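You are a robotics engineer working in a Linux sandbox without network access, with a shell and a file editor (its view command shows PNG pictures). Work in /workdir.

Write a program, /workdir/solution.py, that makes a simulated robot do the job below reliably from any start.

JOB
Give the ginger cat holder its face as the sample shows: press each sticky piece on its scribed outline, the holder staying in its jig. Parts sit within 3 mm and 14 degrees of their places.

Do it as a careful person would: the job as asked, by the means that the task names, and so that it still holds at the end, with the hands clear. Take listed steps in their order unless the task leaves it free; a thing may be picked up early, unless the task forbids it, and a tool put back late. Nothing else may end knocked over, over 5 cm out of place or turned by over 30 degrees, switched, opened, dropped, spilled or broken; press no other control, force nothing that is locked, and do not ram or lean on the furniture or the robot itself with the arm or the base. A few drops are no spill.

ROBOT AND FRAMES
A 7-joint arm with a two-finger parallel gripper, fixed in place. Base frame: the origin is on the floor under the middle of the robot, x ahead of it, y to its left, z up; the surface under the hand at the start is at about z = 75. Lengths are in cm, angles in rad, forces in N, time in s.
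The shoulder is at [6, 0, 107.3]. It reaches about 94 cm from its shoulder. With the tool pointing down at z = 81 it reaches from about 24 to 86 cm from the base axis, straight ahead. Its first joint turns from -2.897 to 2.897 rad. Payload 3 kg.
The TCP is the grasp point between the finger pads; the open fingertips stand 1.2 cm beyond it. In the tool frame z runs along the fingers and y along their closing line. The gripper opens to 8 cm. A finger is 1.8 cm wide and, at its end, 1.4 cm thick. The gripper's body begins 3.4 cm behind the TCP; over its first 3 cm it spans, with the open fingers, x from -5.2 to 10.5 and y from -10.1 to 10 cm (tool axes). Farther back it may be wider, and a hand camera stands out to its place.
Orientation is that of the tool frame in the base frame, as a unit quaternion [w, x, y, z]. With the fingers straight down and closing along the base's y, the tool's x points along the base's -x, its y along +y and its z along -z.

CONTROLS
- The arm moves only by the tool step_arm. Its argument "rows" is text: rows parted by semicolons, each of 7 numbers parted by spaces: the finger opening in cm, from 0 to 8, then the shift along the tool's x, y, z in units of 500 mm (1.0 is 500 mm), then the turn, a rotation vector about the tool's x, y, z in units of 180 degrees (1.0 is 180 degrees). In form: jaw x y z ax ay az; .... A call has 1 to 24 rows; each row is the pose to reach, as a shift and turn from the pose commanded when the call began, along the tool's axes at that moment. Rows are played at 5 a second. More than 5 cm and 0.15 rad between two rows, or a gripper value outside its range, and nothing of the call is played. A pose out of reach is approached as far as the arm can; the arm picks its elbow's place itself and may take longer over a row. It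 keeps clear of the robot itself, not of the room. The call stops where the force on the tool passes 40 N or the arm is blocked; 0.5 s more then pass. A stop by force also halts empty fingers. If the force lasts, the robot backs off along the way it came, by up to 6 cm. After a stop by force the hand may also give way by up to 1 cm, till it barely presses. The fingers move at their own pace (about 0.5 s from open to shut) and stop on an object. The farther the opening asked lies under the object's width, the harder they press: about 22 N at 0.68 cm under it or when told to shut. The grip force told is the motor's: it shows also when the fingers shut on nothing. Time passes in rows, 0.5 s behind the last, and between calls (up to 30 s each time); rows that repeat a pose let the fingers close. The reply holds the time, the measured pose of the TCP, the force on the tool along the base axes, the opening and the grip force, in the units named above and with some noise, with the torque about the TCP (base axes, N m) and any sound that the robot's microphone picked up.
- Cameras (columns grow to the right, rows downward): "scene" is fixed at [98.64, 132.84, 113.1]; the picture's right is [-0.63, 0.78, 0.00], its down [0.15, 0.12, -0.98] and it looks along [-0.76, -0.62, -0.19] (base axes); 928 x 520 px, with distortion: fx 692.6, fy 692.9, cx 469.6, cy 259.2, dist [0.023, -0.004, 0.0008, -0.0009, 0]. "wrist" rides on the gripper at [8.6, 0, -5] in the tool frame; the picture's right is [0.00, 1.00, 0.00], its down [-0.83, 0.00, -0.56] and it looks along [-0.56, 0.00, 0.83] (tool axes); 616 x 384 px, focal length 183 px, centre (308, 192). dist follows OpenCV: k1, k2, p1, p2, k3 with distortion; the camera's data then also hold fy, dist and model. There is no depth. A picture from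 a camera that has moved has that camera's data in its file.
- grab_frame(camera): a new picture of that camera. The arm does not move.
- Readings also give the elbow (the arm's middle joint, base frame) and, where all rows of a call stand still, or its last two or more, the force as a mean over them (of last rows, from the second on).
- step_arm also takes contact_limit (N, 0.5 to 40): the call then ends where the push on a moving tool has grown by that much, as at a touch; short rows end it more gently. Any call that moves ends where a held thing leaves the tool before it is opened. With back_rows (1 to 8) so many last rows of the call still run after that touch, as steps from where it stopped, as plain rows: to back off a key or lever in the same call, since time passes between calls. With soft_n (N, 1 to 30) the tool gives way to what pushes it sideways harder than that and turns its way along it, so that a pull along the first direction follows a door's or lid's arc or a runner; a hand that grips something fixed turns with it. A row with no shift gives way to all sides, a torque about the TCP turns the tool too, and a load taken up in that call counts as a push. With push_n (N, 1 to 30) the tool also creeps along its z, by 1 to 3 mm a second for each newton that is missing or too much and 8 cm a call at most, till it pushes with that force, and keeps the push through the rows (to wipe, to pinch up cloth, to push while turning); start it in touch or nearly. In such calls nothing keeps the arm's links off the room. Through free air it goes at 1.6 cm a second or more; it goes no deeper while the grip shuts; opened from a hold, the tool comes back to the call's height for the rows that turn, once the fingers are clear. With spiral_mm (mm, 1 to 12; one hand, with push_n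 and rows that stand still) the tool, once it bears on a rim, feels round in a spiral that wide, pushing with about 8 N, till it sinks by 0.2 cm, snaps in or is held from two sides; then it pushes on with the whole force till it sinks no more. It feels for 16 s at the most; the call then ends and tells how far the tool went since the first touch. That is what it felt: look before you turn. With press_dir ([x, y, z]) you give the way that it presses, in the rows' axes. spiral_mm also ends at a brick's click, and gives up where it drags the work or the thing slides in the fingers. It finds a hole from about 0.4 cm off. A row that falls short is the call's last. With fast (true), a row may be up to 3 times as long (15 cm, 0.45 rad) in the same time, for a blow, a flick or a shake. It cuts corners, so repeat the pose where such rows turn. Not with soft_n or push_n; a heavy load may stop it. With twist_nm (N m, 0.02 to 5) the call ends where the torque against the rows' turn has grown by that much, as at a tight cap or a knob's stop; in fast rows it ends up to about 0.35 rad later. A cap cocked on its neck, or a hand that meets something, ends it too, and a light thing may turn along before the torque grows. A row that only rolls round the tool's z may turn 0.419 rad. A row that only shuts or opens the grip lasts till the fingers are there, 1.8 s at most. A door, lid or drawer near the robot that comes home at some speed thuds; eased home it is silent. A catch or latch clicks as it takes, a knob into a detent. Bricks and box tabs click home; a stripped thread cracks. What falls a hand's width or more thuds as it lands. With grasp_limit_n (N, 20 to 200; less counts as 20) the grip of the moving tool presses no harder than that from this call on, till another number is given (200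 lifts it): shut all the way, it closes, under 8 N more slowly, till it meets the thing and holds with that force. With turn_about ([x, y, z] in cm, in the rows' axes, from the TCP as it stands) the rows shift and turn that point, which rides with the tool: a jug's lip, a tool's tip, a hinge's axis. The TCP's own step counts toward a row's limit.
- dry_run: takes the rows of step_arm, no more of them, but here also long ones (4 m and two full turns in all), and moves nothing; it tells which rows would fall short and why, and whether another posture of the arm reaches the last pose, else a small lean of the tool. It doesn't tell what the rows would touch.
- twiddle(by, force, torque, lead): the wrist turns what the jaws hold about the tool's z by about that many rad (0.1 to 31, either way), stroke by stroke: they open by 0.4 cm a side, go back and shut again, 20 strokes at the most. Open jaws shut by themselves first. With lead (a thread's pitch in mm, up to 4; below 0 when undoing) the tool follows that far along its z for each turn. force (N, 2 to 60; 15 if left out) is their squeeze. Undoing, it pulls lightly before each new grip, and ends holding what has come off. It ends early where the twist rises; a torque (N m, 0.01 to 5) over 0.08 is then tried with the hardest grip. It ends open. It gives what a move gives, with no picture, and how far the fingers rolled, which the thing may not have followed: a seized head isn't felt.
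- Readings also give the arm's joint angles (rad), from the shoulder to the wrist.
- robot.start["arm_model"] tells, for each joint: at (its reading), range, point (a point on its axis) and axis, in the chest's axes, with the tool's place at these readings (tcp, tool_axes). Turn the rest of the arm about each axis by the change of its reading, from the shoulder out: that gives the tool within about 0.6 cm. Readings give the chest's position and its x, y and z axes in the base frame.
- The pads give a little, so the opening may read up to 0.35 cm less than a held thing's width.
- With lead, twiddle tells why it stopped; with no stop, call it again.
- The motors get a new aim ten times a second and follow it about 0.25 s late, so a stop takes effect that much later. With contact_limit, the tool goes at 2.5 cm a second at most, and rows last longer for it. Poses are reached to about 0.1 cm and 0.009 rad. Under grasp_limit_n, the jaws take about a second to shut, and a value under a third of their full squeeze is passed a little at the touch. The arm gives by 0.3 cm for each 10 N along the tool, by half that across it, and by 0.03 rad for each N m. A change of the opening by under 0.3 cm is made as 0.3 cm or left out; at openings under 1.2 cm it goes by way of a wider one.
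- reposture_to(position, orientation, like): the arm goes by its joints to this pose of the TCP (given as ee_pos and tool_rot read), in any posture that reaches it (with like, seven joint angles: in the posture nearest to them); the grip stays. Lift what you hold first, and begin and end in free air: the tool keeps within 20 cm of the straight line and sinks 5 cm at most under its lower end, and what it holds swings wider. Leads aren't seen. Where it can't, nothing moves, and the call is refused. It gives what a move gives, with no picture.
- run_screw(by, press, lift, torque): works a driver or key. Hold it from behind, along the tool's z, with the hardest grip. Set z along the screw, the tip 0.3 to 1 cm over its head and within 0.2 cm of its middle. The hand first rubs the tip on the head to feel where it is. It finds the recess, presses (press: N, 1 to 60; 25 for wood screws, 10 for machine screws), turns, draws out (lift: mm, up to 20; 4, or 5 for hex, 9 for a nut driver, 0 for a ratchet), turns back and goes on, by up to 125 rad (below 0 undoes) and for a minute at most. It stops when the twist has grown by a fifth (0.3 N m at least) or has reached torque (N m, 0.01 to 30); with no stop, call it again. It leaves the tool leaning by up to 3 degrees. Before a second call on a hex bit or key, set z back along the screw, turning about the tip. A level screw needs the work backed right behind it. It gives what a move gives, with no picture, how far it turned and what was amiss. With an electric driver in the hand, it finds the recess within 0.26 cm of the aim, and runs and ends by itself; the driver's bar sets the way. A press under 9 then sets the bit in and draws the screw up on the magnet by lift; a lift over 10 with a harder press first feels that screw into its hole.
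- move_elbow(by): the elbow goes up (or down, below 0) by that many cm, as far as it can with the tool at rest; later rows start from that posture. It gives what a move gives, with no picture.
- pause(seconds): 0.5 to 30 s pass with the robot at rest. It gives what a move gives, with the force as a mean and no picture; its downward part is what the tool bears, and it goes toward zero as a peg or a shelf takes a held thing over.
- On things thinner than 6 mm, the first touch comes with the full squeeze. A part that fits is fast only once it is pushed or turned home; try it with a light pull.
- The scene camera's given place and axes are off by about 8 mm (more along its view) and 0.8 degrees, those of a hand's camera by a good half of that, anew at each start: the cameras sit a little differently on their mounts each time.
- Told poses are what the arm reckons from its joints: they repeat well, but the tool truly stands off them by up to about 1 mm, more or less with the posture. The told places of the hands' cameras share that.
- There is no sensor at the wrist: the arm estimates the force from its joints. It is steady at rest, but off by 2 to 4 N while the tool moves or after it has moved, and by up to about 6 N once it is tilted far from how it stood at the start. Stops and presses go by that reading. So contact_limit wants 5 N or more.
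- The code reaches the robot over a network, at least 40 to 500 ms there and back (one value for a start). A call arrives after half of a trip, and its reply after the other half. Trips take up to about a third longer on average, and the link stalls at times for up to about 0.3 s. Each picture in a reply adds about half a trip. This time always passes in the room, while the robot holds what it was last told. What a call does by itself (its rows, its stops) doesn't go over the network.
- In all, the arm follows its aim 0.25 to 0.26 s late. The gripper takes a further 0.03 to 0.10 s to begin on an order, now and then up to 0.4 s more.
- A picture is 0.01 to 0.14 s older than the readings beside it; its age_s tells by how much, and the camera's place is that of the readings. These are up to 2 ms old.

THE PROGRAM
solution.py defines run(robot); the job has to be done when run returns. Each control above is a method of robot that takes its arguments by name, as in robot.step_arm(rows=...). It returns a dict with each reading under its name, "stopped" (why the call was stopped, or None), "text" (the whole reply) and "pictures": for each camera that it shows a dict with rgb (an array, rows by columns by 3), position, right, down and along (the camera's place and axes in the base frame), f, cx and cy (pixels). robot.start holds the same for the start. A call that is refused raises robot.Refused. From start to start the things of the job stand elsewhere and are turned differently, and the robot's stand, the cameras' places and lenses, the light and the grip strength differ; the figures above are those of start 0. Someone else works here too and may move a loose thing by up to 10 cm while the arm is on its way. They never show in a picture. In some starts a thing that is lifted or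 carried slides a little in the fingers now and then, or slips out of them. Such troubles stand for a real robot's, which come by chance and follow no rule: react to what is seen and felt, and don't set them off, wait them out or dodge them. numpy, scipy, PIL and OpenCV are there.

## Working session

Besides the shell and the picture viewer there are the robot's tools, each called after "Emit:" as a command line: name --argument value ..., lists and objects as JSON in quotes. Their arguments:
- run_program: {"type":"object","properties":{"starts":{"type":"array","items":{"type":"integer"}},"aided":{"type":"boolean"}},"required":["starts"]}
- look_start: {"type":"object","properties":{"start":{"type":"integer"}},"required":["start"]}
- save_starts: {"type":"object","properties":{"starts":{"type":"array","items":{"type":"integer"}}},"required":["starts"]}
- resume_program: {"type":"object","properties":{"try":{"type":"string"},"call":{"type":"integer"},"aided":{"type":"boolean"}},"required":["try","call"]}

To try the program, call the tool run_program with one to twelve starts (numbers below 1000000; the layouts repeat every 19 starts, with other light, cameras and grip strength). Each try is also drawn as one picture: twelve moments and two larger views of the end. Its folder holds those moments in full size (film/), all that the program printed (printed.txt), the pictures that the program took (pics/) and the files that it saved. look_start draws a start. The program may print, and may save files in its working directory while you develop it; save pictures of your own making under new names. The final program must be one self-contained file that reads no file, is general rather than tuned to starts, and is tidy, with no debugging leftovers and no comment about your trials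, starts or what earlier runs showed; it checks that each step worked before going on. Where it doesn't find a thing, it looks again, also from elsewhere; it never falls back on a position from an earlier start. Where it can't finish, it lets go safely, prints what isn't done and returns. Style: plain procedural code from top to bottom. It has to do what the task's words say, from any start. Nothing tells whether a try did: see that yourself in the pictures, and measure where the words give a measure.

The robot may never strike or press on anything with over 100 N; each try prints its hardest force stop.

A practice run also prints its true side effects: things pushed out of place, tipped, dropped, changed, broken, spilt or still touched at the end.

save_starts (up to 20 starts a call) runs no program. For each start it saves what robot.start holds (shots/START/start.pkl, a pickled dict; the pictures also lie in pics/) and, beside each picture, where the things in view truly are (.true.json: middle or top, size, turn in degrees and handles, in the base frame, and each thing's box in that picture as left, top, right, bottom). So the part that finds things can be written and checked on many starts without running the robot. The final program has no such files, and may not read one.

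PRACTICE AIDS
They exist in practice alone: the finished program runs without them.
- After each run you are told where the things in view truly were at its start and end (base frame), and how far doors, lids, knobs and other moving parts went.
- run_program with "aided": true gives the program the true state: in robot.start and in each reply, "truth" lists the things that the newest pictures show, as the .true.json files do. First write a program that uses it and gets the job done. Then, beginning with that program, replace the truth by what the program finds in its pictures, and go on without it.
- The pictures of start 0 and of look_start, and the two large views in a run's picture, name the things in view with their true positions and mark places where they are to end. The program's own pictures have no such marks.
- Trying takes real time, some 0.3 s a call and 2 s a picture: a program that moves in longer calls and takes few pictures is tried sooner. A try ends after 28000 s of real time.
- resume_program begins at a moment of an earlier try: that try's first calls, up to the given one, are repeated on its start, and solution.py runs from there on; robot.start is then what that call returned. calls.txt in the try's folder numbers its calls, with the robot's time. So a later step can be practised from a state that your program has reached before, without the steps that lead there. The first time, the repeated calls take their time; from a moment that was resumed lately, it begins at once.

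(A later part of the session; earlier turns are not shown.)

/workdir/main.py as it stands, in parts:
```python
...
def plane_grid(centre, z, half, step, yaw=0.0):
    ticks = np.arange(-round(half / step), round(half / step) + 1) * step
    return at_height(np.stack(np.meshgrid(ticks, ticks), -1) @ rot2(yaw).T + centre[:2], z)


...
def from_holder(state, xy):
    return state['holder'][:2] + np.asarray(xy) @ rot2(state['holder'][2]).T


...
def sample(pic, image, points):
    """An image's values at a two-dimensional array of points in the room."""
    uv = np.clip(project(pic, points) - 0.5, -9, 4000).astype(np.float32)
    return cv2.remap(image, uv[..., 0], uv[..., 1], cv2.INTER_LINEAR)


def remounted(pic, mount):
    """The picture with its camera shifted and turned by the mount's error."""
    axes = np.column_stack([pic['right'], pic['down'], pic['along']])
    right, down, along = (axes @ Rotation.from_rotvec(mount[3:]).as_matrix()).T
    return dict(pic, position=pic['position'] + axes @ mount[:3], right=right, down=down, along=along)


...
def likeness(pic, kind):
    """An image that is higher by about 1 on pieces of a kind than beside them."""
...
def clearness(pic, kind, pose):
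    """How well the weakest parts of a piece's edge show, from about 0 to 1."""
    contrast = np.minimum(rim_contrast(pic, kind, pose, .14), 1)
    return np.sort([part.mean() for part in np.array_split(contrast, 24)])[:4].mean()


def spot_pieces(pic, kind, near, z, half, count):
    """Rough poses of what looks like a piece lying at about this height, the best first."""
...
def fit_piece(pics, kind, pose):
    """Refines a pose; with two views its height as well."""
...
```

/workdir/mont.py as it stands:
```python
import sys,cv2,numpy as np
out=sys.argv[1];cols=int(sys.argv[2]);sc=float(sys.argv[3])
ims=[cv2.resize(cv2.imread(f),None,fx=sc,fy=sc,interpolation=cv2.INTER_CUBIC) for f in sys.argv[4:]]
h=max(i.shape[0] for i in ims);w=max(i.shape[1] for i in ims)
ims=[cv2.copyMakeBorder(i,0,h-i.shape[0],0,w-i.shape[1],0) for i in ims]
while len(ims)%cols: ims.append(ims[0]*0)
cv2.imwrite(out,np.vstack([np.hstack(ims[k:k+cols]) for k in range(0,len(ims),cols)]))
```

Emit:
run_program --starts '[0,5]'

```text
start 0: the program ran to its end; ended at 273 s after 189 calls; force stops 0; side effects: none; picture: runs/014_start0/film.png
truly, at the start (base frame, cm): nose patch middle [23.0, 70.0, 76.6], turned -5.0 degrees; eye patch middle [19.4, 70.3, 76.6], turned -5.0 degrees; eye patch middle [26.6, 69.7, 76.6], turned -5.0 degrees; ear patch middle [20.8, 65.6, 76.6], turned -5.0 degrees; ear patch middle [25.6, 65.2, 76.6], turned -5.0 degrees; cream whisker middle [18.5, 60.2, 76.6], turned 85.0 degrees; cream whisker middle [22.1, 59.9, 76.6], turned 85.0 degrees; cream whisker middle [25.7, 59.6, 76.6], turned 85.0 degrees; cream whisker middle [29.3, 59.2, 76.6], turned 85.0 degrees; ginger cat holder middle [7.2, 60.9, 76.0], turned 0.0 degrees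; patch rest middle [24.3, 64.3, 75.7], turned -5.0 degrees; steel jig plate middle [7.2, 61.0, 75.5], turned 0.0 degrees; sample middle [-6.2, 60.2, 79.9], turned 0.0 degrees
truly, at the end (base frame, cm): nose patch middle [7.1, 59.6, 76.4], turned 0.0 degrees; eye patch middle [5.3, 61.7, 76.4], turned 0.0 degrees; eye patch middle [8.9, 61.7, 76.4], turned 0.0 degrees; ear patch middle [11.1, 63.8, 76.4], turned -14.0 degrees; ear patch middle [3.1, 63.8, 76.4], turned 14.0 degrees; cream whisker middle [4.3, 58.1, 76.4], turned -166.0 degrees; cream whisker middle [9.9, 58.1, 76.4], turned 166.0 degrees; cream whisker middle [3.9, 59.8, 76.4], turned 170.0 degrees; cream whisker middle [29.2, 59.1, 76.6], turned 85.0 degrees; patch rest middle [24.2, 64.2, 75.7], turned -5.0 degrees; leather patch middle [10.4, 73.7, 75.6], turned -165.0 degrees; leather patch middle [10.6, 73.7, 75.4], turned -164.0 degrees; leather patch middle [10.6, 73.7, 75.2], turned -163.0 degrees; leather patch middle [10.2, 73.8, 75.3], turned -166.0 degrees; double-sided tape roll middle [30.5, 85.2, 76.2], turned 180.0 degrees; ruler middle [16.1, 91.0, 75.1], turned 129.0 degrees
 60.89 -0.06]
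 40  59.4 pick [ 0.29 -0.  ] gap 1.31
 43  61.5 slide_in_grip -0.06
 47  66.1 piece_on_slot [-0.06  0.04] -0 H[ 7.23 60.87 -0.15]
 51  74.9 press [-1.21  0.57 16.65] 
 52  74.9 piece_on_slot [-0.03  0.06] -1 H[ 7.31 60.77 -0.14]
 54  77.0 measure_piece right ear [13.43  4.59 76.41 -5.01]
 57  81.6 pick [0.85 0.06] gap 1.31
 60  84.5 slide_in_grip 0.18
 64  88.8 piece_on_slot [ 0.05 -0.01] 1 H[ 7.35 60.78 -0.25]
 68  97.7 press [-0.04  0.01 16.58] 
 69  97.7 piece_on_slot [ 0.03 -0.  ] -1 H[ 7.33 60.74 -0.37]
 71  99.6 measure_piece nose [15.54  9.32 76.41 -4.14]
 74 103.9 pick [0.93 0.03] gap 0.97
 77 107.6 slide_in_grip 0.14
 81 112.2 piece_on_slot [-0.01  0.03] 1 H[ 7.3  60.74 -0.45]
 85 121.3 press [-1.56 -1.19 19.48] 
 86 121.3 piece_on_slot [-0.01  0.03] -1 H[ 7.36 60.73 -0.11]
 88 123.6 measure_piece left eye [11.99  9.49 76.41 -4.89]
 91 127.9 pick [ 0.86 -0.05] gap 1.20
 94 131.4 slide_in_grip 0.22
 98 136.0 piece_on_slot [-0.01  0.02] 0 H[ 7.34 60.73 -0.1 ]
102 144.9 press [ 0.27  0.43 16.17] 
103 144.9 piece_on_slot [-0.03  0.02] 0 H[ 7.3  60.73 -0.08]
105 147.2 measure_piece right eye [19.23  8.83 76.41 -4.92]
109 152.8 pick [ 0.87 -0.02] gap 1.20
112 156.4 slide_in_grip 0.14
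116 161.0 piece_on_slot [-0.   -0.04] 0 H[ 7.34 60.75 -0.17]
120 169.9 press [ 1.17  0.87 14.85] 
121 169.9 piece_on_slot [-0.01 -0.03] 0 H[ 7.34 60.74 -0.12]
123 174.2 measure_piece lower left whisker [ 11.16  -0.69  76.41 -94.8 ]
126 178.8 pick [ 0.89 -0.07] gap 0.36
129 183.8 slide_in_grip 0.12
133 188.4 piece_on_slot [ 0.07 -0.03] 0 H[ 7.32 60.74 -0.14]
137 197.5 press [-0.38 -1.9  15.89] 
138 197.5 piece_on_slot [ 0.06 -0.  ] 0 H[ 7.3  60.77 -0.27]
140 201.8 measure_piece lower right whisker [ 14.73  -0.98  76.41 -94.51]
144 207.4 pick [ 0.91 -0.03] gap 0.36
147 211.7 slide_in_grip 0.14
151 216.2 piece_on_slot [ 0.05 -0.09] 0 H[ 7.31 60.79 -0.31]
155 225.3 press [ 0.65 -0.64 15.63] 
156 225.3 piece_on_slot [ 0.04 -0.09] 0 H[ 7.29 60.79 -0.28]
158 228.8 measure_piece upper left whisker [ 18.26  -1.3   76.41 -94.58]
162 234.2 pick [-0.71  0.03] gap 0.36
165 238.5 slide_in_grip 0.24
170 244.0 piece_on_slot [-0.06 -0.04] -0 H[ 7.27 60.79 -0.22]
174 253.2 press [-0.83 -0.15 19.02] 
175 253.2 piece_on_slot [-0.08 -0.03] 0 H[ 7.33 60.8  -0.08]
177 256.8 measure_piece upper right whisker [  5.98  -0.16  75.74 -90.2 ]
183 265.3 pick None gap 1.40
187 268.6 search_pieces ear: nose: eye: whisker:
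Stopped: the arm was stopped on its way
Not done: upper right whisker

start 5: the program ran to its end; ended at 343 s after 219 calls; force stops 0; side effects: none; picture: runs/014_start5/film.png
truly, at the start (base frame, cm): nose patch middle [23.4, 75.4, 76.6], turned -7.0 degrees; eye patch middle [19.9, 75.9, 76.6], turned -7.0 degrees; eye patch middle [27.0, 75.0, 76.6], turned -7.0 degrees; ear patch middle [21.1, 71.1, 76.6], turned -7.0 degrees; ear patch middle [25.9, 70.5, 76.6], turned -7.0 degrees; cream whisker middle [18.6, 65.7, 76.6], turned 83.0 degrees; cream whisker middle [22.2, 65.3, 76.6], turned 83.0 degrees; cream whisker middle [25.8, 64.9, 76.6], turned 83.0 degrees; cream whisker middle [29.4, 64.5, 76.6], turned 83.0 degrees; sample middle [-6.2, 65.1, 79.9], turned 0.0 degrees; brown whisker middle [-15.5, 69.4, 75.6], turned 164.0 degrees; rivet press ram middle [-30.0, 79.0, 89.5], slid to -0.0 (shut 0.0, open 2.6); brown cat holder middle [-18.0, 69.4, 75.3], turned -174.0 degrees; rivet press lever middle [-33.4, 82.8, 103.9], turned to -0.0 degrees (shut 0.0, open 55.0); ginger cat holder middle [7.2, 65.9, 76.0], turned 0.0 degrees
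truly, at the end (base frame, cm): nose patch middle [7.2, 64.5, 76.4], turned -1.0 degrees; eye patch middle [9.1, 66.6, 76.4], turned -3.0 degrees; eye patch middle [5.6, 66.6, 76.4], turned -2.0 degrees; ear patch middle [11.3, 68.7, 76.4], turned -15.0 degrees; ear patch middle [3.5, 68.8, 76.4], turned 13.0 degrees; cream whisker middle [4.5, 63.1, 76.4], turned -166.0 degrees; cream whisker middle [10.0, 62.8, 76.4], turned 161.0 degrees; cream whisker middle [4.3, 64.9, 76.4], turned 170.0 degrees; cream whisker middle [10.3, 64.8, 76.4], turned 9.0 degrees; ginger cat holder middle [7.3, 65.9, 76.0], turned 0.0 degrees; steel jig plate middle [7.2, 66.0, 75.5], turned 0.0 degrees; sample middle [-6.2, 65.1, 79.9], turned 0.0 degrees; leather patch middle [10.4, 78.7, 75.6], turned -165.0 degrees; leather patch middle [10.5, 78.7, 75.4], turned -164.0 degrees; leather patch middle [10.1, 78.8, 75.3], turned -166.0 degrees; leather patch middle [10.5, 78.7, 75.2], turned -163.0 degrees
truly, parts that move: rivet press ram slides from 0 (shut) to 26 (open) mm: -0 at the start, -0 to -0 on the way, -0 at the end; rivet press lever turns from 0 (shut) to 55 (open) degrees: -0 at the start, -0 to -0 on the way, -0 at the end
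on_slot [0.06 0.04] 0 H[ 7.22 66.08 -0.94]
 76 117.0 press [-1.18  0.24 16.89] 
 77 117.0 piece_on_slot [0.08 0.05] -2 H[ 7.21 66.07 -1.06]
 79 119.3 measure_piece right ear [13.77  5.13 76.46 -5.98]
 83 125.1 pick [0.84 0.1 ] gap 1.31
 86 128.4 slide_in_grip 0.14
 90 133.1 piece_on_slot [0.05 0.06] 0 H[ 7.24 66.05 -1.05]
 94 142.4 press [ 0.9  -0.84 15.  ] 
 95 142.4 piece_on_slot [0.04 0.07] -0 H[ 7.2  65.93 -0.94]
 97 144.5 measure_piece nose [16.14  9.95 76.46 -5.68]
100 149.5 pick [ 0.9  -0.03] gap 0.93
103 153.3 slide_in_grip 0.14
107 158.3 piece_on_slot [-0.06  0.01] -2 H[ 7.23 65.92 -0.85]
111 167.8 press [-0.85  0.61 13.99] 
112 167.8 piece_on_slot [-0.07  0.  ] 2 H[ 7.2  65.94 -0.95]
114 170.5 measure_piece left eye [19.69  9.54 76.46 -4.05]
117 175.4 pick [0.91 0.03] gap 1.22
120 179.6 slide_in_grip 0.06
124 184.6 piece_on_slot [0.05 0.03] 1 H[ 7.21 65.94 -0.99]
128 194.2 press [-0.64  2.23 15.31] 
129 194.2 piece_on_slot [0.05 0.02] 1 H[ 7.19 65.9  -0.81]
131 196.5 measure_piece right eye [12.59 10.37 76.46 -4.19]
135 202.3 pick [0.81 0.03] gap 1.23
138 205.8 slide_in_grip 0.10
142 210.5 piece_on_slot [-0.02  0.01] 1 H[ 7.18 65.93 -0.77]
146 220.1 press [-1.55 -0.04 14.6 ] 
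147 220.1 piece_on_slot [-0.04  0.01] 1 H[ 7.17 65.95 -0.63]
149 224.5 measure_piece lower left whisker [ 11.46   0.11  76.46 -96.62]
152 229.4 pick [ 0.93 -0.02] gap 0.34
155 234.7 slide_in_grip 0.16
159 239.9 piece_on_slot [0.02 0.03] 0 H[ 7.17 65.94 -0.7 ]
163 249.4 press [-1.26  1.04 14.64] 
164 249.4 piece_on_slot [0.04 0.03] 0 H[ 7.22 65.96 -0.64]
166 254.0 measure_piece lower right whisker [ 15.01  -0.32  76.46 -96.71]
169 258.8 pick [ 0.87 -0.05] gap 0.34
172 263.2 slide_in_grip 0.14
176 268.1 piece_on_slot [0.02 0.02] -0 H[ 7.24 65.93 -0.57]
180 277.6 press [-0.16 -1.14 17.46] 
181 277.6 piece_on_slot [ 0.01 -0.  ] 0 H[ 7.3  65.95 -0.48]
183 281.2 measure_piece upper left whisker [ 18.47  -0.78  76.46 -96.63]
186 286.0 pick [-0.72 -0.02] gap 0.34
189 290.6 slide_in_grip 0.16
193 295.5 piece_on_slot [0.05 0.1 ] 1 H[ 7.28 65.87  0.28]
197 305.2 press [-0.34  1.67 16.37] 
198 305.2 piece_on_slot [0.07 0.09] 0 H[ 7.27 65.88  0.37]
200 309.2 measure_piece upper right whisker [ 22.02  -1.46  76.46 -97.52]
203 314.1 pick [-0.65 -0.03] gap 0.34
206 318.3 slide_in_grip 0.06
210 323.1 piece_on_slot [0.09 0.05] -1 H[ 7.27 65.85 -0.22]
214 332.9 press [ 0.38 -1.25 14.24] 
215 332.9 piece_on_slot [0.12 0.07] -1 H[ 7.28 65.9  -0.11]
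All nine pieces are pressed on their outlines.
```

```bash
cd /workdir; for r in runs/014*; do echo $r; cat $r/printed.txt; done
```

```text
runs/014_start0
 13  18.1 calibrate True m[ 0.18 -0.25 -0.04  0.02 -0.31 -0.02] H[ 7.25 60.83 -0.21] top 76.20 dev 0.02
 19  28.6 calibrate True m[ 0.2  -0.23 -0.08  0.04 -0.34 -0.08] H[ 7.24 60.83 -0.15] top 76.21 dev 0.01
 23  34.5 search_pieces ear:[18.2  4.  76.6] [13.5  4.4 76.6] nose:[15.7  9.2 76.3] eye:[12.1  9.4 76.4] [19.3  8.8 76.4] whisker:[11.3 -0.7 76.5] [14.8 -1.  76.5] [18.4 -1.3 76.7] [ 6.   0.3 75.7] [21.9 -1.6 76.8] [27.1  5.5 75.3]
 25  39.0 measure_piece left ear [18.26  4.1  76.41 -5.09]
 28  43.4 pick [0.32 0.08] gap 1.33
 31  47.3 slide_in_grip 0.38
 36  52.7 piece_on_slot [-0.33 -0.05] 0 H[ 7.25 60.89 -0.06]
 40  59.4 pick [ 0.29 -0.  ] gap 1.31
 43  61.5 slide_in_grip -0.06
 47  66.1 piece_on_slot [-0.06  0.04] -0 H[ 7.23 60.87 -0.15]
 51  74.9 press [-1.21  0.57 16.65] 
 52  74.9 piece_on_slot [-0.03  0.06] -1 H[ 7.31 60.77 -0.14]
 54  77.0 measure_piece right ear [13.43  4.59 76.41 -5.01]
 57  81.6 pick [0.85 0.06] gap 1.31
 60  84.5 slide_in_grip 0.18
 64  88.8 piece_on_slot [ 0.05 -0.01] 1 H[ 7.35 60.78 -0.25]
 68  97.7 press [-0.04  0.01 16.58] 
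 69  97.7 piece_on_slot [ 0.03 -0.  ] -1 H[ 7.33 60.74 -0.37]
 71  99.6 measure_piece nose [15.54  9.32 76.41 -4.14]
 74 103.9 pick [0.93 0.03] gap 0.97
 77 107.6 slide_in_grip 0.14
 81 112.2 piece_on_slot [-0.01  0.03] 1 H[ 7.3  60.74 -0.45]
 85 121.3 press [-1.56 -1.19 19.48] 
 86 121.3 piece_on_slot [-0.01  0.03] -1 H[ 7.36 60.73 -0.11]
 88 123.6 measure_piece left eye [11.99  9.49 76.41 -4.89]
 91 127.9 pick [ 0.86 -0.05] gap 1.20
 94 131.4 slide_in_grip 0.22
 98 136.0 piece_on_slot [-0.01  0.02] 0 H[ 7.34 60.73 -0.1 ]
102 144.9 press [ 0.27  0.43 16.17] 
103 144.9 piece_on_slot [-0.03  0.02] 0 H[ 7.3  60.73 -0.08]
105 147.2 measure_piece right eye [19.23  8.83 76.41 -4.92]
109 152.8 pick [ 0.87 -0.02] gap 1.20
112 156.4 slide_in_grip 0.14
116 161.0 piece_on_slot [-0.   -0.04] 0 H[ 7.34 60.75 -0.17]
120 169.9 press [ 1.17  0.87 14.85] 
121 169.9 piece_on_slot [-0.01 -0.03] 0 H[ 7.34 60.74 -0.12]
123 174.2 measure_piece lower left whisker [ 11.16  -0.69  76.41 -94.8 ]
126 178.8 pick [ 0.89 -0.07] gap 0.36
129 183.8 slide_in_grip 0.12
133 188.4 piece_on_slot [ 0.07 -0.03] 0 H[ 7.32 60.74 -0.14]
137 197.5 press [-0.38 -1.9  15.89] 
138 197.5 piece_on_slot [ 0.06 -0.  ] 0 H[ 7.3  60.77 -0.27]
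140 201.8 measure_piece lower right whisker [ 14.73  -0.98  76.41 -94.51]
144 207.4 pick [ 0.91 -0.03] gap 0.36
147 211.7 slide_in_grip 0.14
151 216.2 piece_on_slot [ 0.05 -0.09] 0 H[ 7.31 60.79 -0.31]
155 225.3 press [ 0.65 -0.64 15.63] 
156 225.3 piece_on_slot [ 0.04 -0.09] 0 H[ 7.29 60.79 -0.28]
158 228.8 measure_piece upper left whisker [ 18.26  -1.3   76.41 -94.58]
162 234.2 pick [-0.71  0.03] gap 0.36
165 238.5 slide_in_grip 0.24
170 244.0 piece_on_slot [-0.06 -0.04] -0 H[ 7.27 60.79 -0.22]
174 253.2 press [-0.83 -0.15 19.02] 
175 253.2 piece_on_slot [-0.08 -0.03] 0 H[ 7.33 60.8  -0.08]
177 256.8 measure_piece upper right whisker [  5.98  -0.16  75.74 -90.2 ]
183 265.3 pick None gap 1.40
187 268.6 search_pieces ear: nose: eye: whisker:
Stopped: the arm was stopped on its way
Not done: upper right whisker
runs/014_start5
 13  19.8 calibrate True m[-0.09  0.17  0.9   0.71  0.07  0.3 ] H[ 7.24 65.95 -0.  ] top 76.20 dev 0.01
 19  30.0 calibrate True m[-0.08  0.15  0.87  0.55  0.04  0.29] H[ 7.25 65.95 -0.01] top 76.26 dev 0.01
 23  36.5 search_pieces ear:[18.5  4.3 76.6] [13.8  4.9 76.5] nose:[16.2  9.6 76.3] eye:[19.7  9.  76.5] [12.6  9.9 76.5] whisker:[11.4 -0.2 76.5] [15.  -0.6 76.5] [18.5 -1.  76.7] [ 5.9 -1.7 75.7] [22.1 -1.5 76.7] [27.2  2.5 75.3]
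 25  41.2 measure_piece left ear [18.61  4.41 76.46 -7.09]
 29  47.0 pick [0.36 0.13] gap 1.29
   STOP 31 stopped in row 9: the held thing left the tool; the commanded pose is now the measured one
 31  50.6 lay LOST
 35  56.2 search_pieces ear:[ 3.9  3.3 76.2] [13.9  5.  76.5] nose:[16.2  9.7 76.3] eye:[19.8  9.1 76.4] [12.6 10.  76.4] whisker:[11.4 -0.1 76.4] [15.  -0.6 76.4] [18.5 -1.  76.6] [22.1 -1.4 76.7] [27.2  5.  75.3]
 37  60.9 measure_piece left ear [ 3.99  3.27 76.26  6.96]
 41  69.1 pick [ 0.38 -0.  ] gap 1.31
 44  72.1 slide_in_grip -0.04
 49  78.2 piece_on_slot [0.26 0.08] -0 H[ 7.28 66.06  0.07]
 53  85.3 pick [ 0.38 -0.  ] gap 1.29
 56  87.5 slide_in_grip 0.34
 61  93.3 piece_on_slot [-0.31 -0.02] 3 H[ 7.22 66.1  -0.96]
 65 100.3 pick [ 0.34 -0.01] gap 1.31
 68 102.5 slide_in_grip 0.06
 72 107.6 piece_on_slot [0.06 0.04] 0 H[ 7.22 66.08 -0.94]
 76 117.0 press [-1.18  0.24 16.89] 
 77 117.0 piece_on_slot [0.08 0.05] -2 H[ 7.21 66.07 -1.06]
 79 119.3 measure_piece right ear [13.77  5.13 76.46 -5.98]
 83 125.1 pick [0.84 0.1 ] gap 1.31
 86 128.4 slide_in_grip 0.14
 90 133.1 piece_on_slot [0.05 0.06] 0 H[ 7.24 66.05 -1.05]
 94 142.4 press [ 0.9  -0.84 15.  ] 
 95 142.4 piece_on_slot [0.04 0.07] -0 H[ 7.2  65.93 -0.94]
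 97 144.5 measure_piece nose [16.14  9.95 76.46 -5.68]
100 149.5 pick [ 0.9  -0.03] gap 0.93
103 153.3 slide_in_grip 0.14
107 158.3 piece_on_slot [-0.06  0.01] -2 H[ 7.23 65.92 -0.85]
111 167.8 press [-0.85  0.61 13.99] 
112 167.8 piece_on_slot [-0.07  0.  ] 2 H[ 7.2  65.94 -0.95]
114 170.5 measure_piece left eye [19.69  9.54 76.46 -4.05]
117 175.4 pick [0.91 0.03] gap 1.22
120 179.6 slide_in_grip 0.06
124 184.6 piece_on_slot [0.05 0.03] 1 H[ 7.21 65.94 -0.99]
128 194.2 press [-0.64  2.23 15.31] 
129 194.2 piece_on_slot [0.05 0.02] 1 H[ 7.19 65.9  -0.81]
131 196.5 measure_piece right eye [12.59 10.37 76.46 -4.19]
135 202.3 pick [0.81 0.03] gap 1.23
138 205.8 slide_in_grip 0.10
142 210.5 piece_on_slot [-0.02  0.01] 1 H[ 7.18 65.93 -0.77]
146 220.1 press [-1.55 -0.04 14.6 ] 
147 220.1 piece_on_slot [-0.04  0.01] 1 H[ 7.17 65.95 -0.63]
149 224.5 measure_piece lower left whisker [ 11.46   0.11  76.46 -96.62]
152 229.4 pick [ 0.93 -0.02] gap 0.34
155 234.7 slide_in_grip 0.16
159 239.9 piece_on_slot [0.02 0.03] 0 H[ 7.17 65.94 -0.7 ]
163 249.4 press [-1.26  1.04 14.64] 
164 249.4 piece_on_slot [0.04 0.03] 0 H[ 7.22 65.96 -0.64]
166 254.0 measure_piece lower right whisker [ 15.01  -0.32  76.46 -96.71]
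169 258.8 pick [ 0.87 -0.05] gap 0.34
172 263.2 slide_in_grip 0.14
176 268.1 piece_on_slot [0.02 0.02] -0 H[ 7.24 65.93 -0.57]
180 277.6 press [-0.16 -1.14 17.46] 
181 277.6 piece_on_slot [ 0.01 -0.  ] 0 H[ 7.3  65.95 -0.48]
183 281.2 measure_piece upper left whisker [ 18.47  -0.78  76.46 -96.63]
186 286.0 pick [-0.72 -0.02] gap 0.34
189 290.6 slide_in_grip 0.16
193 295.5 piece_on_slot [0.05 0.1 ] 1 H[ 7.28 65.87  0.28]
197 305.2 press [-0.34  1.67 16.37] 
198 305.2 piece_on_slot [0.07 0.09] 0 H[ 7.27 65.88  0.37]
200 309.2 measure_piece upper right whisker [ 22.02  -1.46  76.46 -97.52]
203 314.1 pick [-0.65 -0.03] gap 0.34
206 318.3 slide_in_grip 0.06
210 323.1 piece_on_slot [0.09 0.05] -1 H[ 7.27 65.85 -0.22]
214 332.9 press [ 0.38 -1.25 14.24] 
215 332.9 piece_on_slot [0.12 0.07] -1 H[ 7.28 65.9  -0.11]
All nine pieces are pressed on their outlines.
```

```bash
cd /workdir; cat > dev/show.py <<'E'
import sys,pickle,numpy as np,cv2
run=sys.argv[1]; L=pickle.load(open('runs/%s/log.pkl'%run,'rb'))['log']
np.set_printoptions(precision=2,suppress=True,linewidth=200)
if sys.argv[2]=='t':
    for e in L:
        if int(sys.argv[3])<=e['n']<=int(sys.argv[4]):
            r=e['reply']; a={k:v for k,v in e['args'].items() if k!='rows'}
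            print(e['n'],e['name'],len(e['args'].get('rows','').split(';')),a,r.get('clock'),r.get('ee_pos'),r.get('force'),r.get('finger_gap'),r.get('grasp_force'),(r.get('stopped') or '')[:90], r['text'].split('\n')[0][:200] if len(sys.argv)>5 else '')
else:
    crop=eval(sys.argv[3]); sc=float(sys.argv[4]); cols=int(sys.argv[5]); ims=[]
    for n in map(int,sys.argv[6:]):
        e=[e for e in L if e['n']>=n and e['name']=='grab_frame'][0]
        im=list(e['reply']['pictures'].values())[0]['rgb'][...,::-1]
        if crop: im=im[crop[1]:crop[3],crop[0]:crop[2]]
        im=cv2.resize(im,None,fx=sc,fy=sc,interpolation=cv2.INTER_CUBIC); cv2.putText(im,str(e['n']),(5,20),0,.7,(255,255,255),2); ims.append(im)
    while len(ims)%cols: ims.append(ims[0]*0)
    cv2.imwrite('/tmp/a.png',np.vstack([np.hstack(ims[k:k+cols]) for k in range(0,len(ims),cols)]))
E
python dev/show.py 014_start0 t 176 190 x; python dev/show.py 014_start0 p None 1.2 2 177 185 187; python - <<'E'
import pickle
L=pickle.load(open('/workdir/runs/014_start0/log.pkl','rb'))['log']
print(L[187]['reply']['text']); print(L[187]['args'])
E
```

```text
176 step_arm 13 {} 256.8 [13.21, 68.22, 80.67] [-0.4, 1.6, -1.4] 1.4 0.0  clock: 256.8
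177 grab_frame 1 {'camera': 'wrist'} None None None None None  taken
178 step_arm 5 {} 258.7 [13.35, 62.2, 78.43] [0.5, 1.5, -1.8] 1.4 0.0  clock: 258.7
179 step_arm 5 {'contact_limit': 6} 260.3 [13.4, 62.22, 77.66] [1.4, -0.7, 3.1] 1.4 0.0  clock: 260.3
180 step_arm 24 {'contact_limit': 5} 262.0 [13.4, 62.23, 77.68] [1.0, -0.5, 1.2] 1.4 0.1 stopped in row 5: the force on the tool changed by as much as was asked; the commanded pos clock: 262.0
181 step_arm 2 {} 263.0 [13.28, 62.27, 77.68] [-0.7, 0.8, 1.7] 0.0 18.0  clock: 263.0
182 step_arm 2 {} 264.1 [13.47, 62.25, 77.7] [2.5, 1.5, 1.1] 1.35 0.0  clock: 264.1
183 step_arm 3 {} 265.3 [13.39, 62.19, 78.8] [1.4, 1.3, -0.7] 1.4 0.0  clock: 265.3
184 step_arm 6 {} 267.1 [19.3, 65.74, 86.23] [-0.3, 1.1, -2.3] 8.0 0.0  clock: 267.1
185 grab_frame 1 {'camera': 'wrist'} None None None None None  taken
186 step_arm 3 {} 268.6 [25.34, 65.87, 86.15] [-0.2, 0.8, -3.0] 8.0 0.1  clock: 268.6
187 grab_frame 1 {'camera': 'wrist'} None None None None None  taken
188 step_arm 5 {} 271.4 [20.95, 73.73, 86.13] [-1.1, 0.9, -0.5] 8.0 0.0  clock: 271.4
189 step_arm 6 {} 272.8 [20.95, 73.46, 91.01] [-1.3, 1.8, -1.0] 8.0 0.0  clock: 272.8
clock: 271.4
ee_pos: [20.95, 73.73, 86.13]
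tool_rot: [-0.091, -0.701, 0.702, -0.092]
force: [-1.1, 0.9, -0.5]
moment: [-0.24, -0.11, -0.1]
finger_gap: 8.0
grasp_force: 0.0
joint angles: [1.326, 1.293, 0.202, 0.489, -0.239, 1.625, -0.143]
elbow: [12.29, 32.0, 108.22]
out of reach, approached as far as the arm can: row 3 (row 3: the arm is stretched; short by 0.4 cm and 0.0 rad)
joints allow a turn about the tool's z of: [2.269, -3.491]
chest position: [0.0, 0.01, 107.31]
chest axes: [[1.0, 0.0001, 0.0], [-0.0001, 1.0, 0.0], [0.0, 0.0, 1.0]]
{'rows': '8.000000 -0.052697 0.030018 -0.014360 -0.000976 -0.000173 -0.000040;8.000000 -0.105394 0.060036 -0.028719 -0.000965 -0.000347 -0.000080;8.000000 -0.158090 0.090054 -0.043079 -0.000954 -0.000520 -0.000120;8.000000 -0.210787 0.120071 -0.057439 -0.000943 -0.000694 -0.000159;8.000000 -0.210787 0.120071 -0.057439 -0.000943 -0.000694 -0.000159'}
```

View /tmp/a.png

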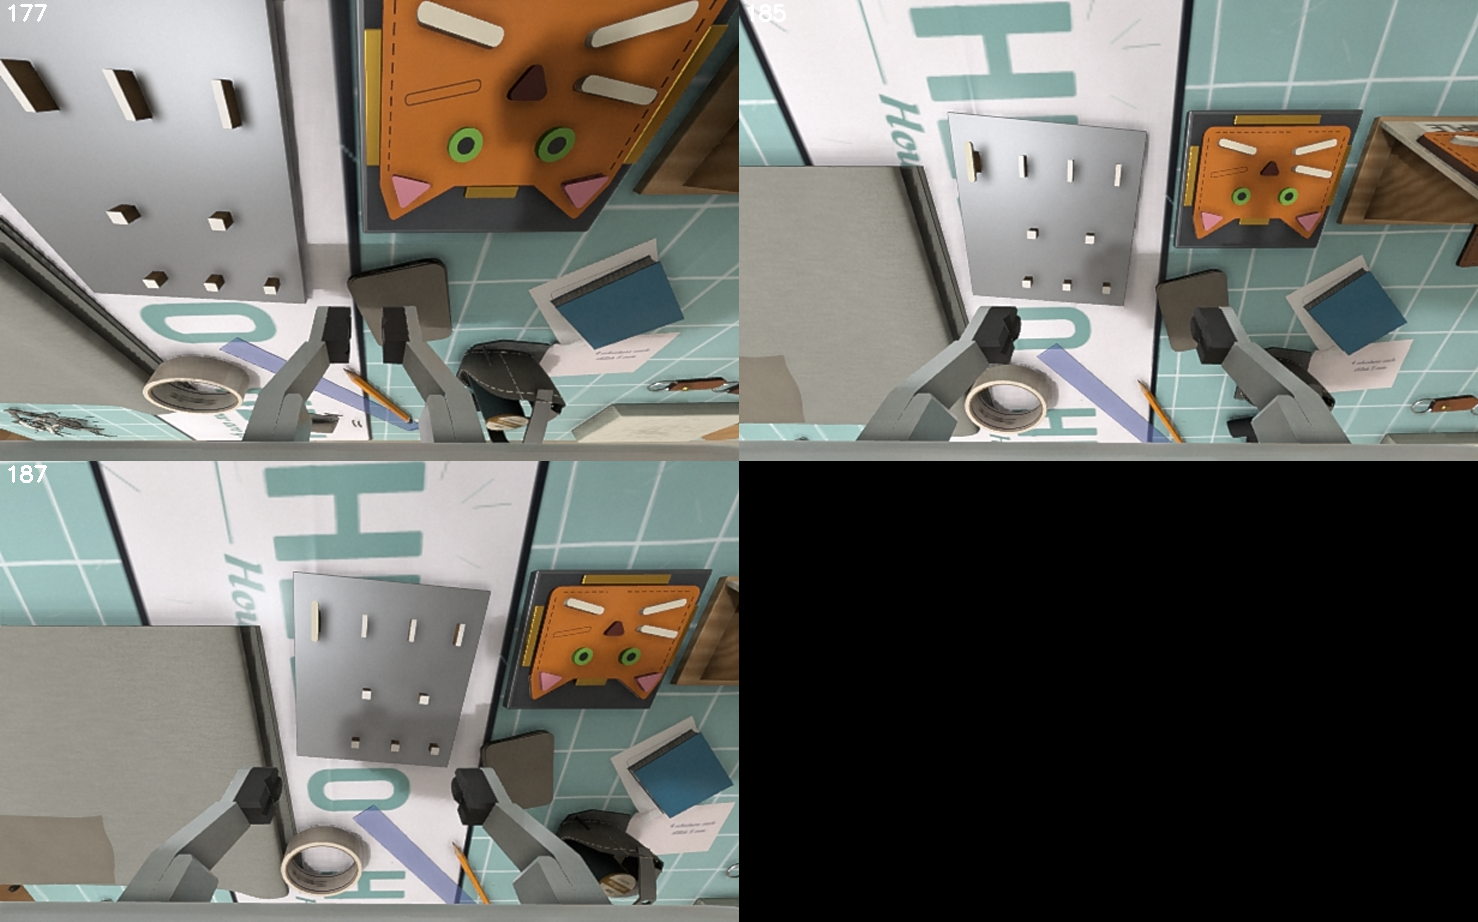

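```bash
cd /workdir; df -h . | tail -1; du -sh runs; python dev/show.py 014_start0 p "(250,200,370,300)" 4 3 31 43 60 77 94 129; cp /tmp/a.png /tmp/b.png;  python dev/show.py 014_start5 p "(250,200,370,300)" 4 3 44 56 68 86 189 206; python mont.py /tmp/c.png 1 0.8 /tmp/b.png /tmp/a.png
```

```text
/dev/vda        252G  1.9G   80G   3% /
483M	runs
```

View /tmp/c.png

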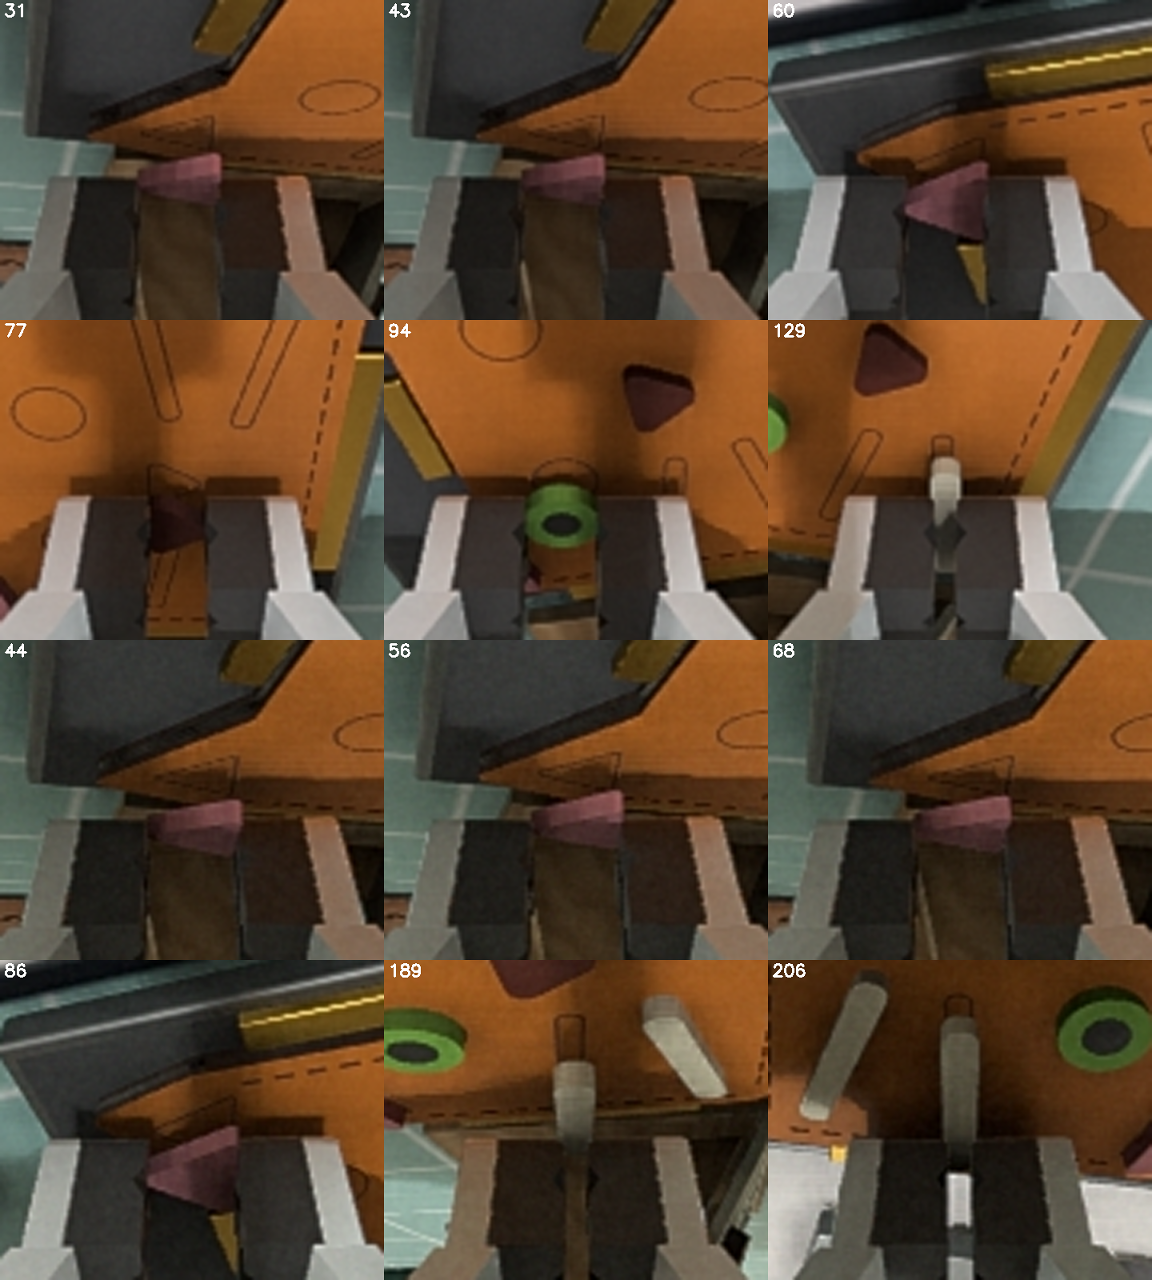

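```bash
cd /workdir; cat > dev/lib.py <<'E'
import sys,pickle,json,numpy as np,cv2
sys.path.insert(0,'/workdir')
import main as M
np.set_printoptions(precision=2,suppress=True,linewidth=200)
def load(run):
    D=pickle.load(open('/workdir/runs/%s/log.pkl'%run,'rb')); st=D['st']; off=np.median(st['offsets'],0)
    pics={}
    for e in D['log']:
        if e['name']=='grab_frame' and 'wrist' in e['reply']['pictures']:
            p=dict(e['reply']['pictures']['wrist']); p['position']=p['position']-off
            pics[e['n']]=dict(M.remounted(p,st['mount']),raw=p,st=dict(st,**e['st']))
    return D,st,pics
E
cat > dev/t8.py <<'E'
from lib import *
D,st,P=load('014_start0')
true=np.array([29.25,59.15,76.41,85*M.DEG]); false=np.r_[M.from_holder(st,(5.98,-.16)),75.74,-90*M.DEG]
ims=[]
for n,pose in ((21,true),(23,true),(185,true),(187,true),(177,false),(21,false)):
    p=P[n]; pose=M.fit_piece([p],'whisker',pose)
    g=M.plane_grid(pose,pose[2]+.3,2.2,.02)
    rgb=M.sample(p,p['rgb'],g); lk=M.sample(p,M.likeness(p,'whisker'),g); c=lk[110,110]
    ims.append(np.vstack([rgb[...,::-1],cv2.cvtColor(np.uint8(np.clip((lk-c)*100+200,0,255)),cv2.COLOR_GRAY2BGR)]))
    print(n,pose,'clear %.2f'%M.clearness(p,'whisker',pose),'in',rgb[100:120,107:113].mean((0,1)),'out',rgb[100:120,50:60].mean((0,1)),rgb[100:120,160:170].mean((0,1)))
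    if n in(185,187): print(np.array(M.spot_pieces(p,'whisker',M.from_holder(st,(15,0)),st['top'],19,12)))
cv2.imwrite('/tmp/a.png',np.hstack(ims))
E
cd dev; python t8.py
```

```text
21 [29.39 59.15 76.41  1.48] clear 0.24 in [240.6  233.03 214.38] out [102.26 100.12  98.05] [148.59 170.44 169.08]
23 [29.24 59.2  76.41  1.49] clear 0.46 in [227.33 219.46 196.29] out [151.93 152.03 153.22] [205.7  207.49 211.14]
185 [29.31 59.07 76.41  1.48] clear 0.21 in [233.83 226.35 206.87] out [100.39  98.53  96.08] [147.41 169.09 167.27]
[[10.03 57.78 76.21  2.88]
 [ 4.13 57.88 76.21  0.26]
 [ 3.73 59.68 76.21  3.01]
 [13.33 60.98 76.21  1.57]
 [13.23 59.48 76.21  1.57]
 [ 7.43 63.88 76.21  0.  ]
 [13.33 57.98 76.21  1.57]
 [12.23 67.18 76.21  1.57]
 [29.43 59.18 76.21  1.44]
 [33.53 66.08 76.21  1.44]
 [29.83 49.98 76.21  3.01]
 [33.63 63.08 76.21  1.44]]
187 [29.2  59.06 76.41  1.49] clear 0.38 in [215.52 207.19 184.89] out [149.88 150.14 151.53] [205.78 206.6  210.57]
[[ 4.13 57.88 76.21  0.26]
 [ 9.83 57.88 76.21  2.88]
 [ 3.73 59.68 76.21  3.01]
 [ 7.53 63.88 76.21  0.  ]
 [13.53 59.08 76.21  1.57]
 [29.23 59.08 76.21  1.44]
 [13.63 57.38 76.21  1.7 ]
 [12.73 67.18 76.21  1.57]
 [ 4.53 64.08 76.21  2.49]
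 [13.63 60.38 76.21  1.57]
 [14.43 63.68 76.21  1.57]
 [ 8.73 58.48 76.21  2.62]]
177 [13.31 60.63 75.74 -1.58] clear 0.49 in [122.14 123.11 124.21] out [165.73  95.53  42.28] [196.03 190.41 191.47]
21 [13.23 60.67 75.74 -1.57] clear 0.55 in [100.81  85.29  54.23] out [188.66 110.26  48.58] [25.64 26.96 30.66]
```

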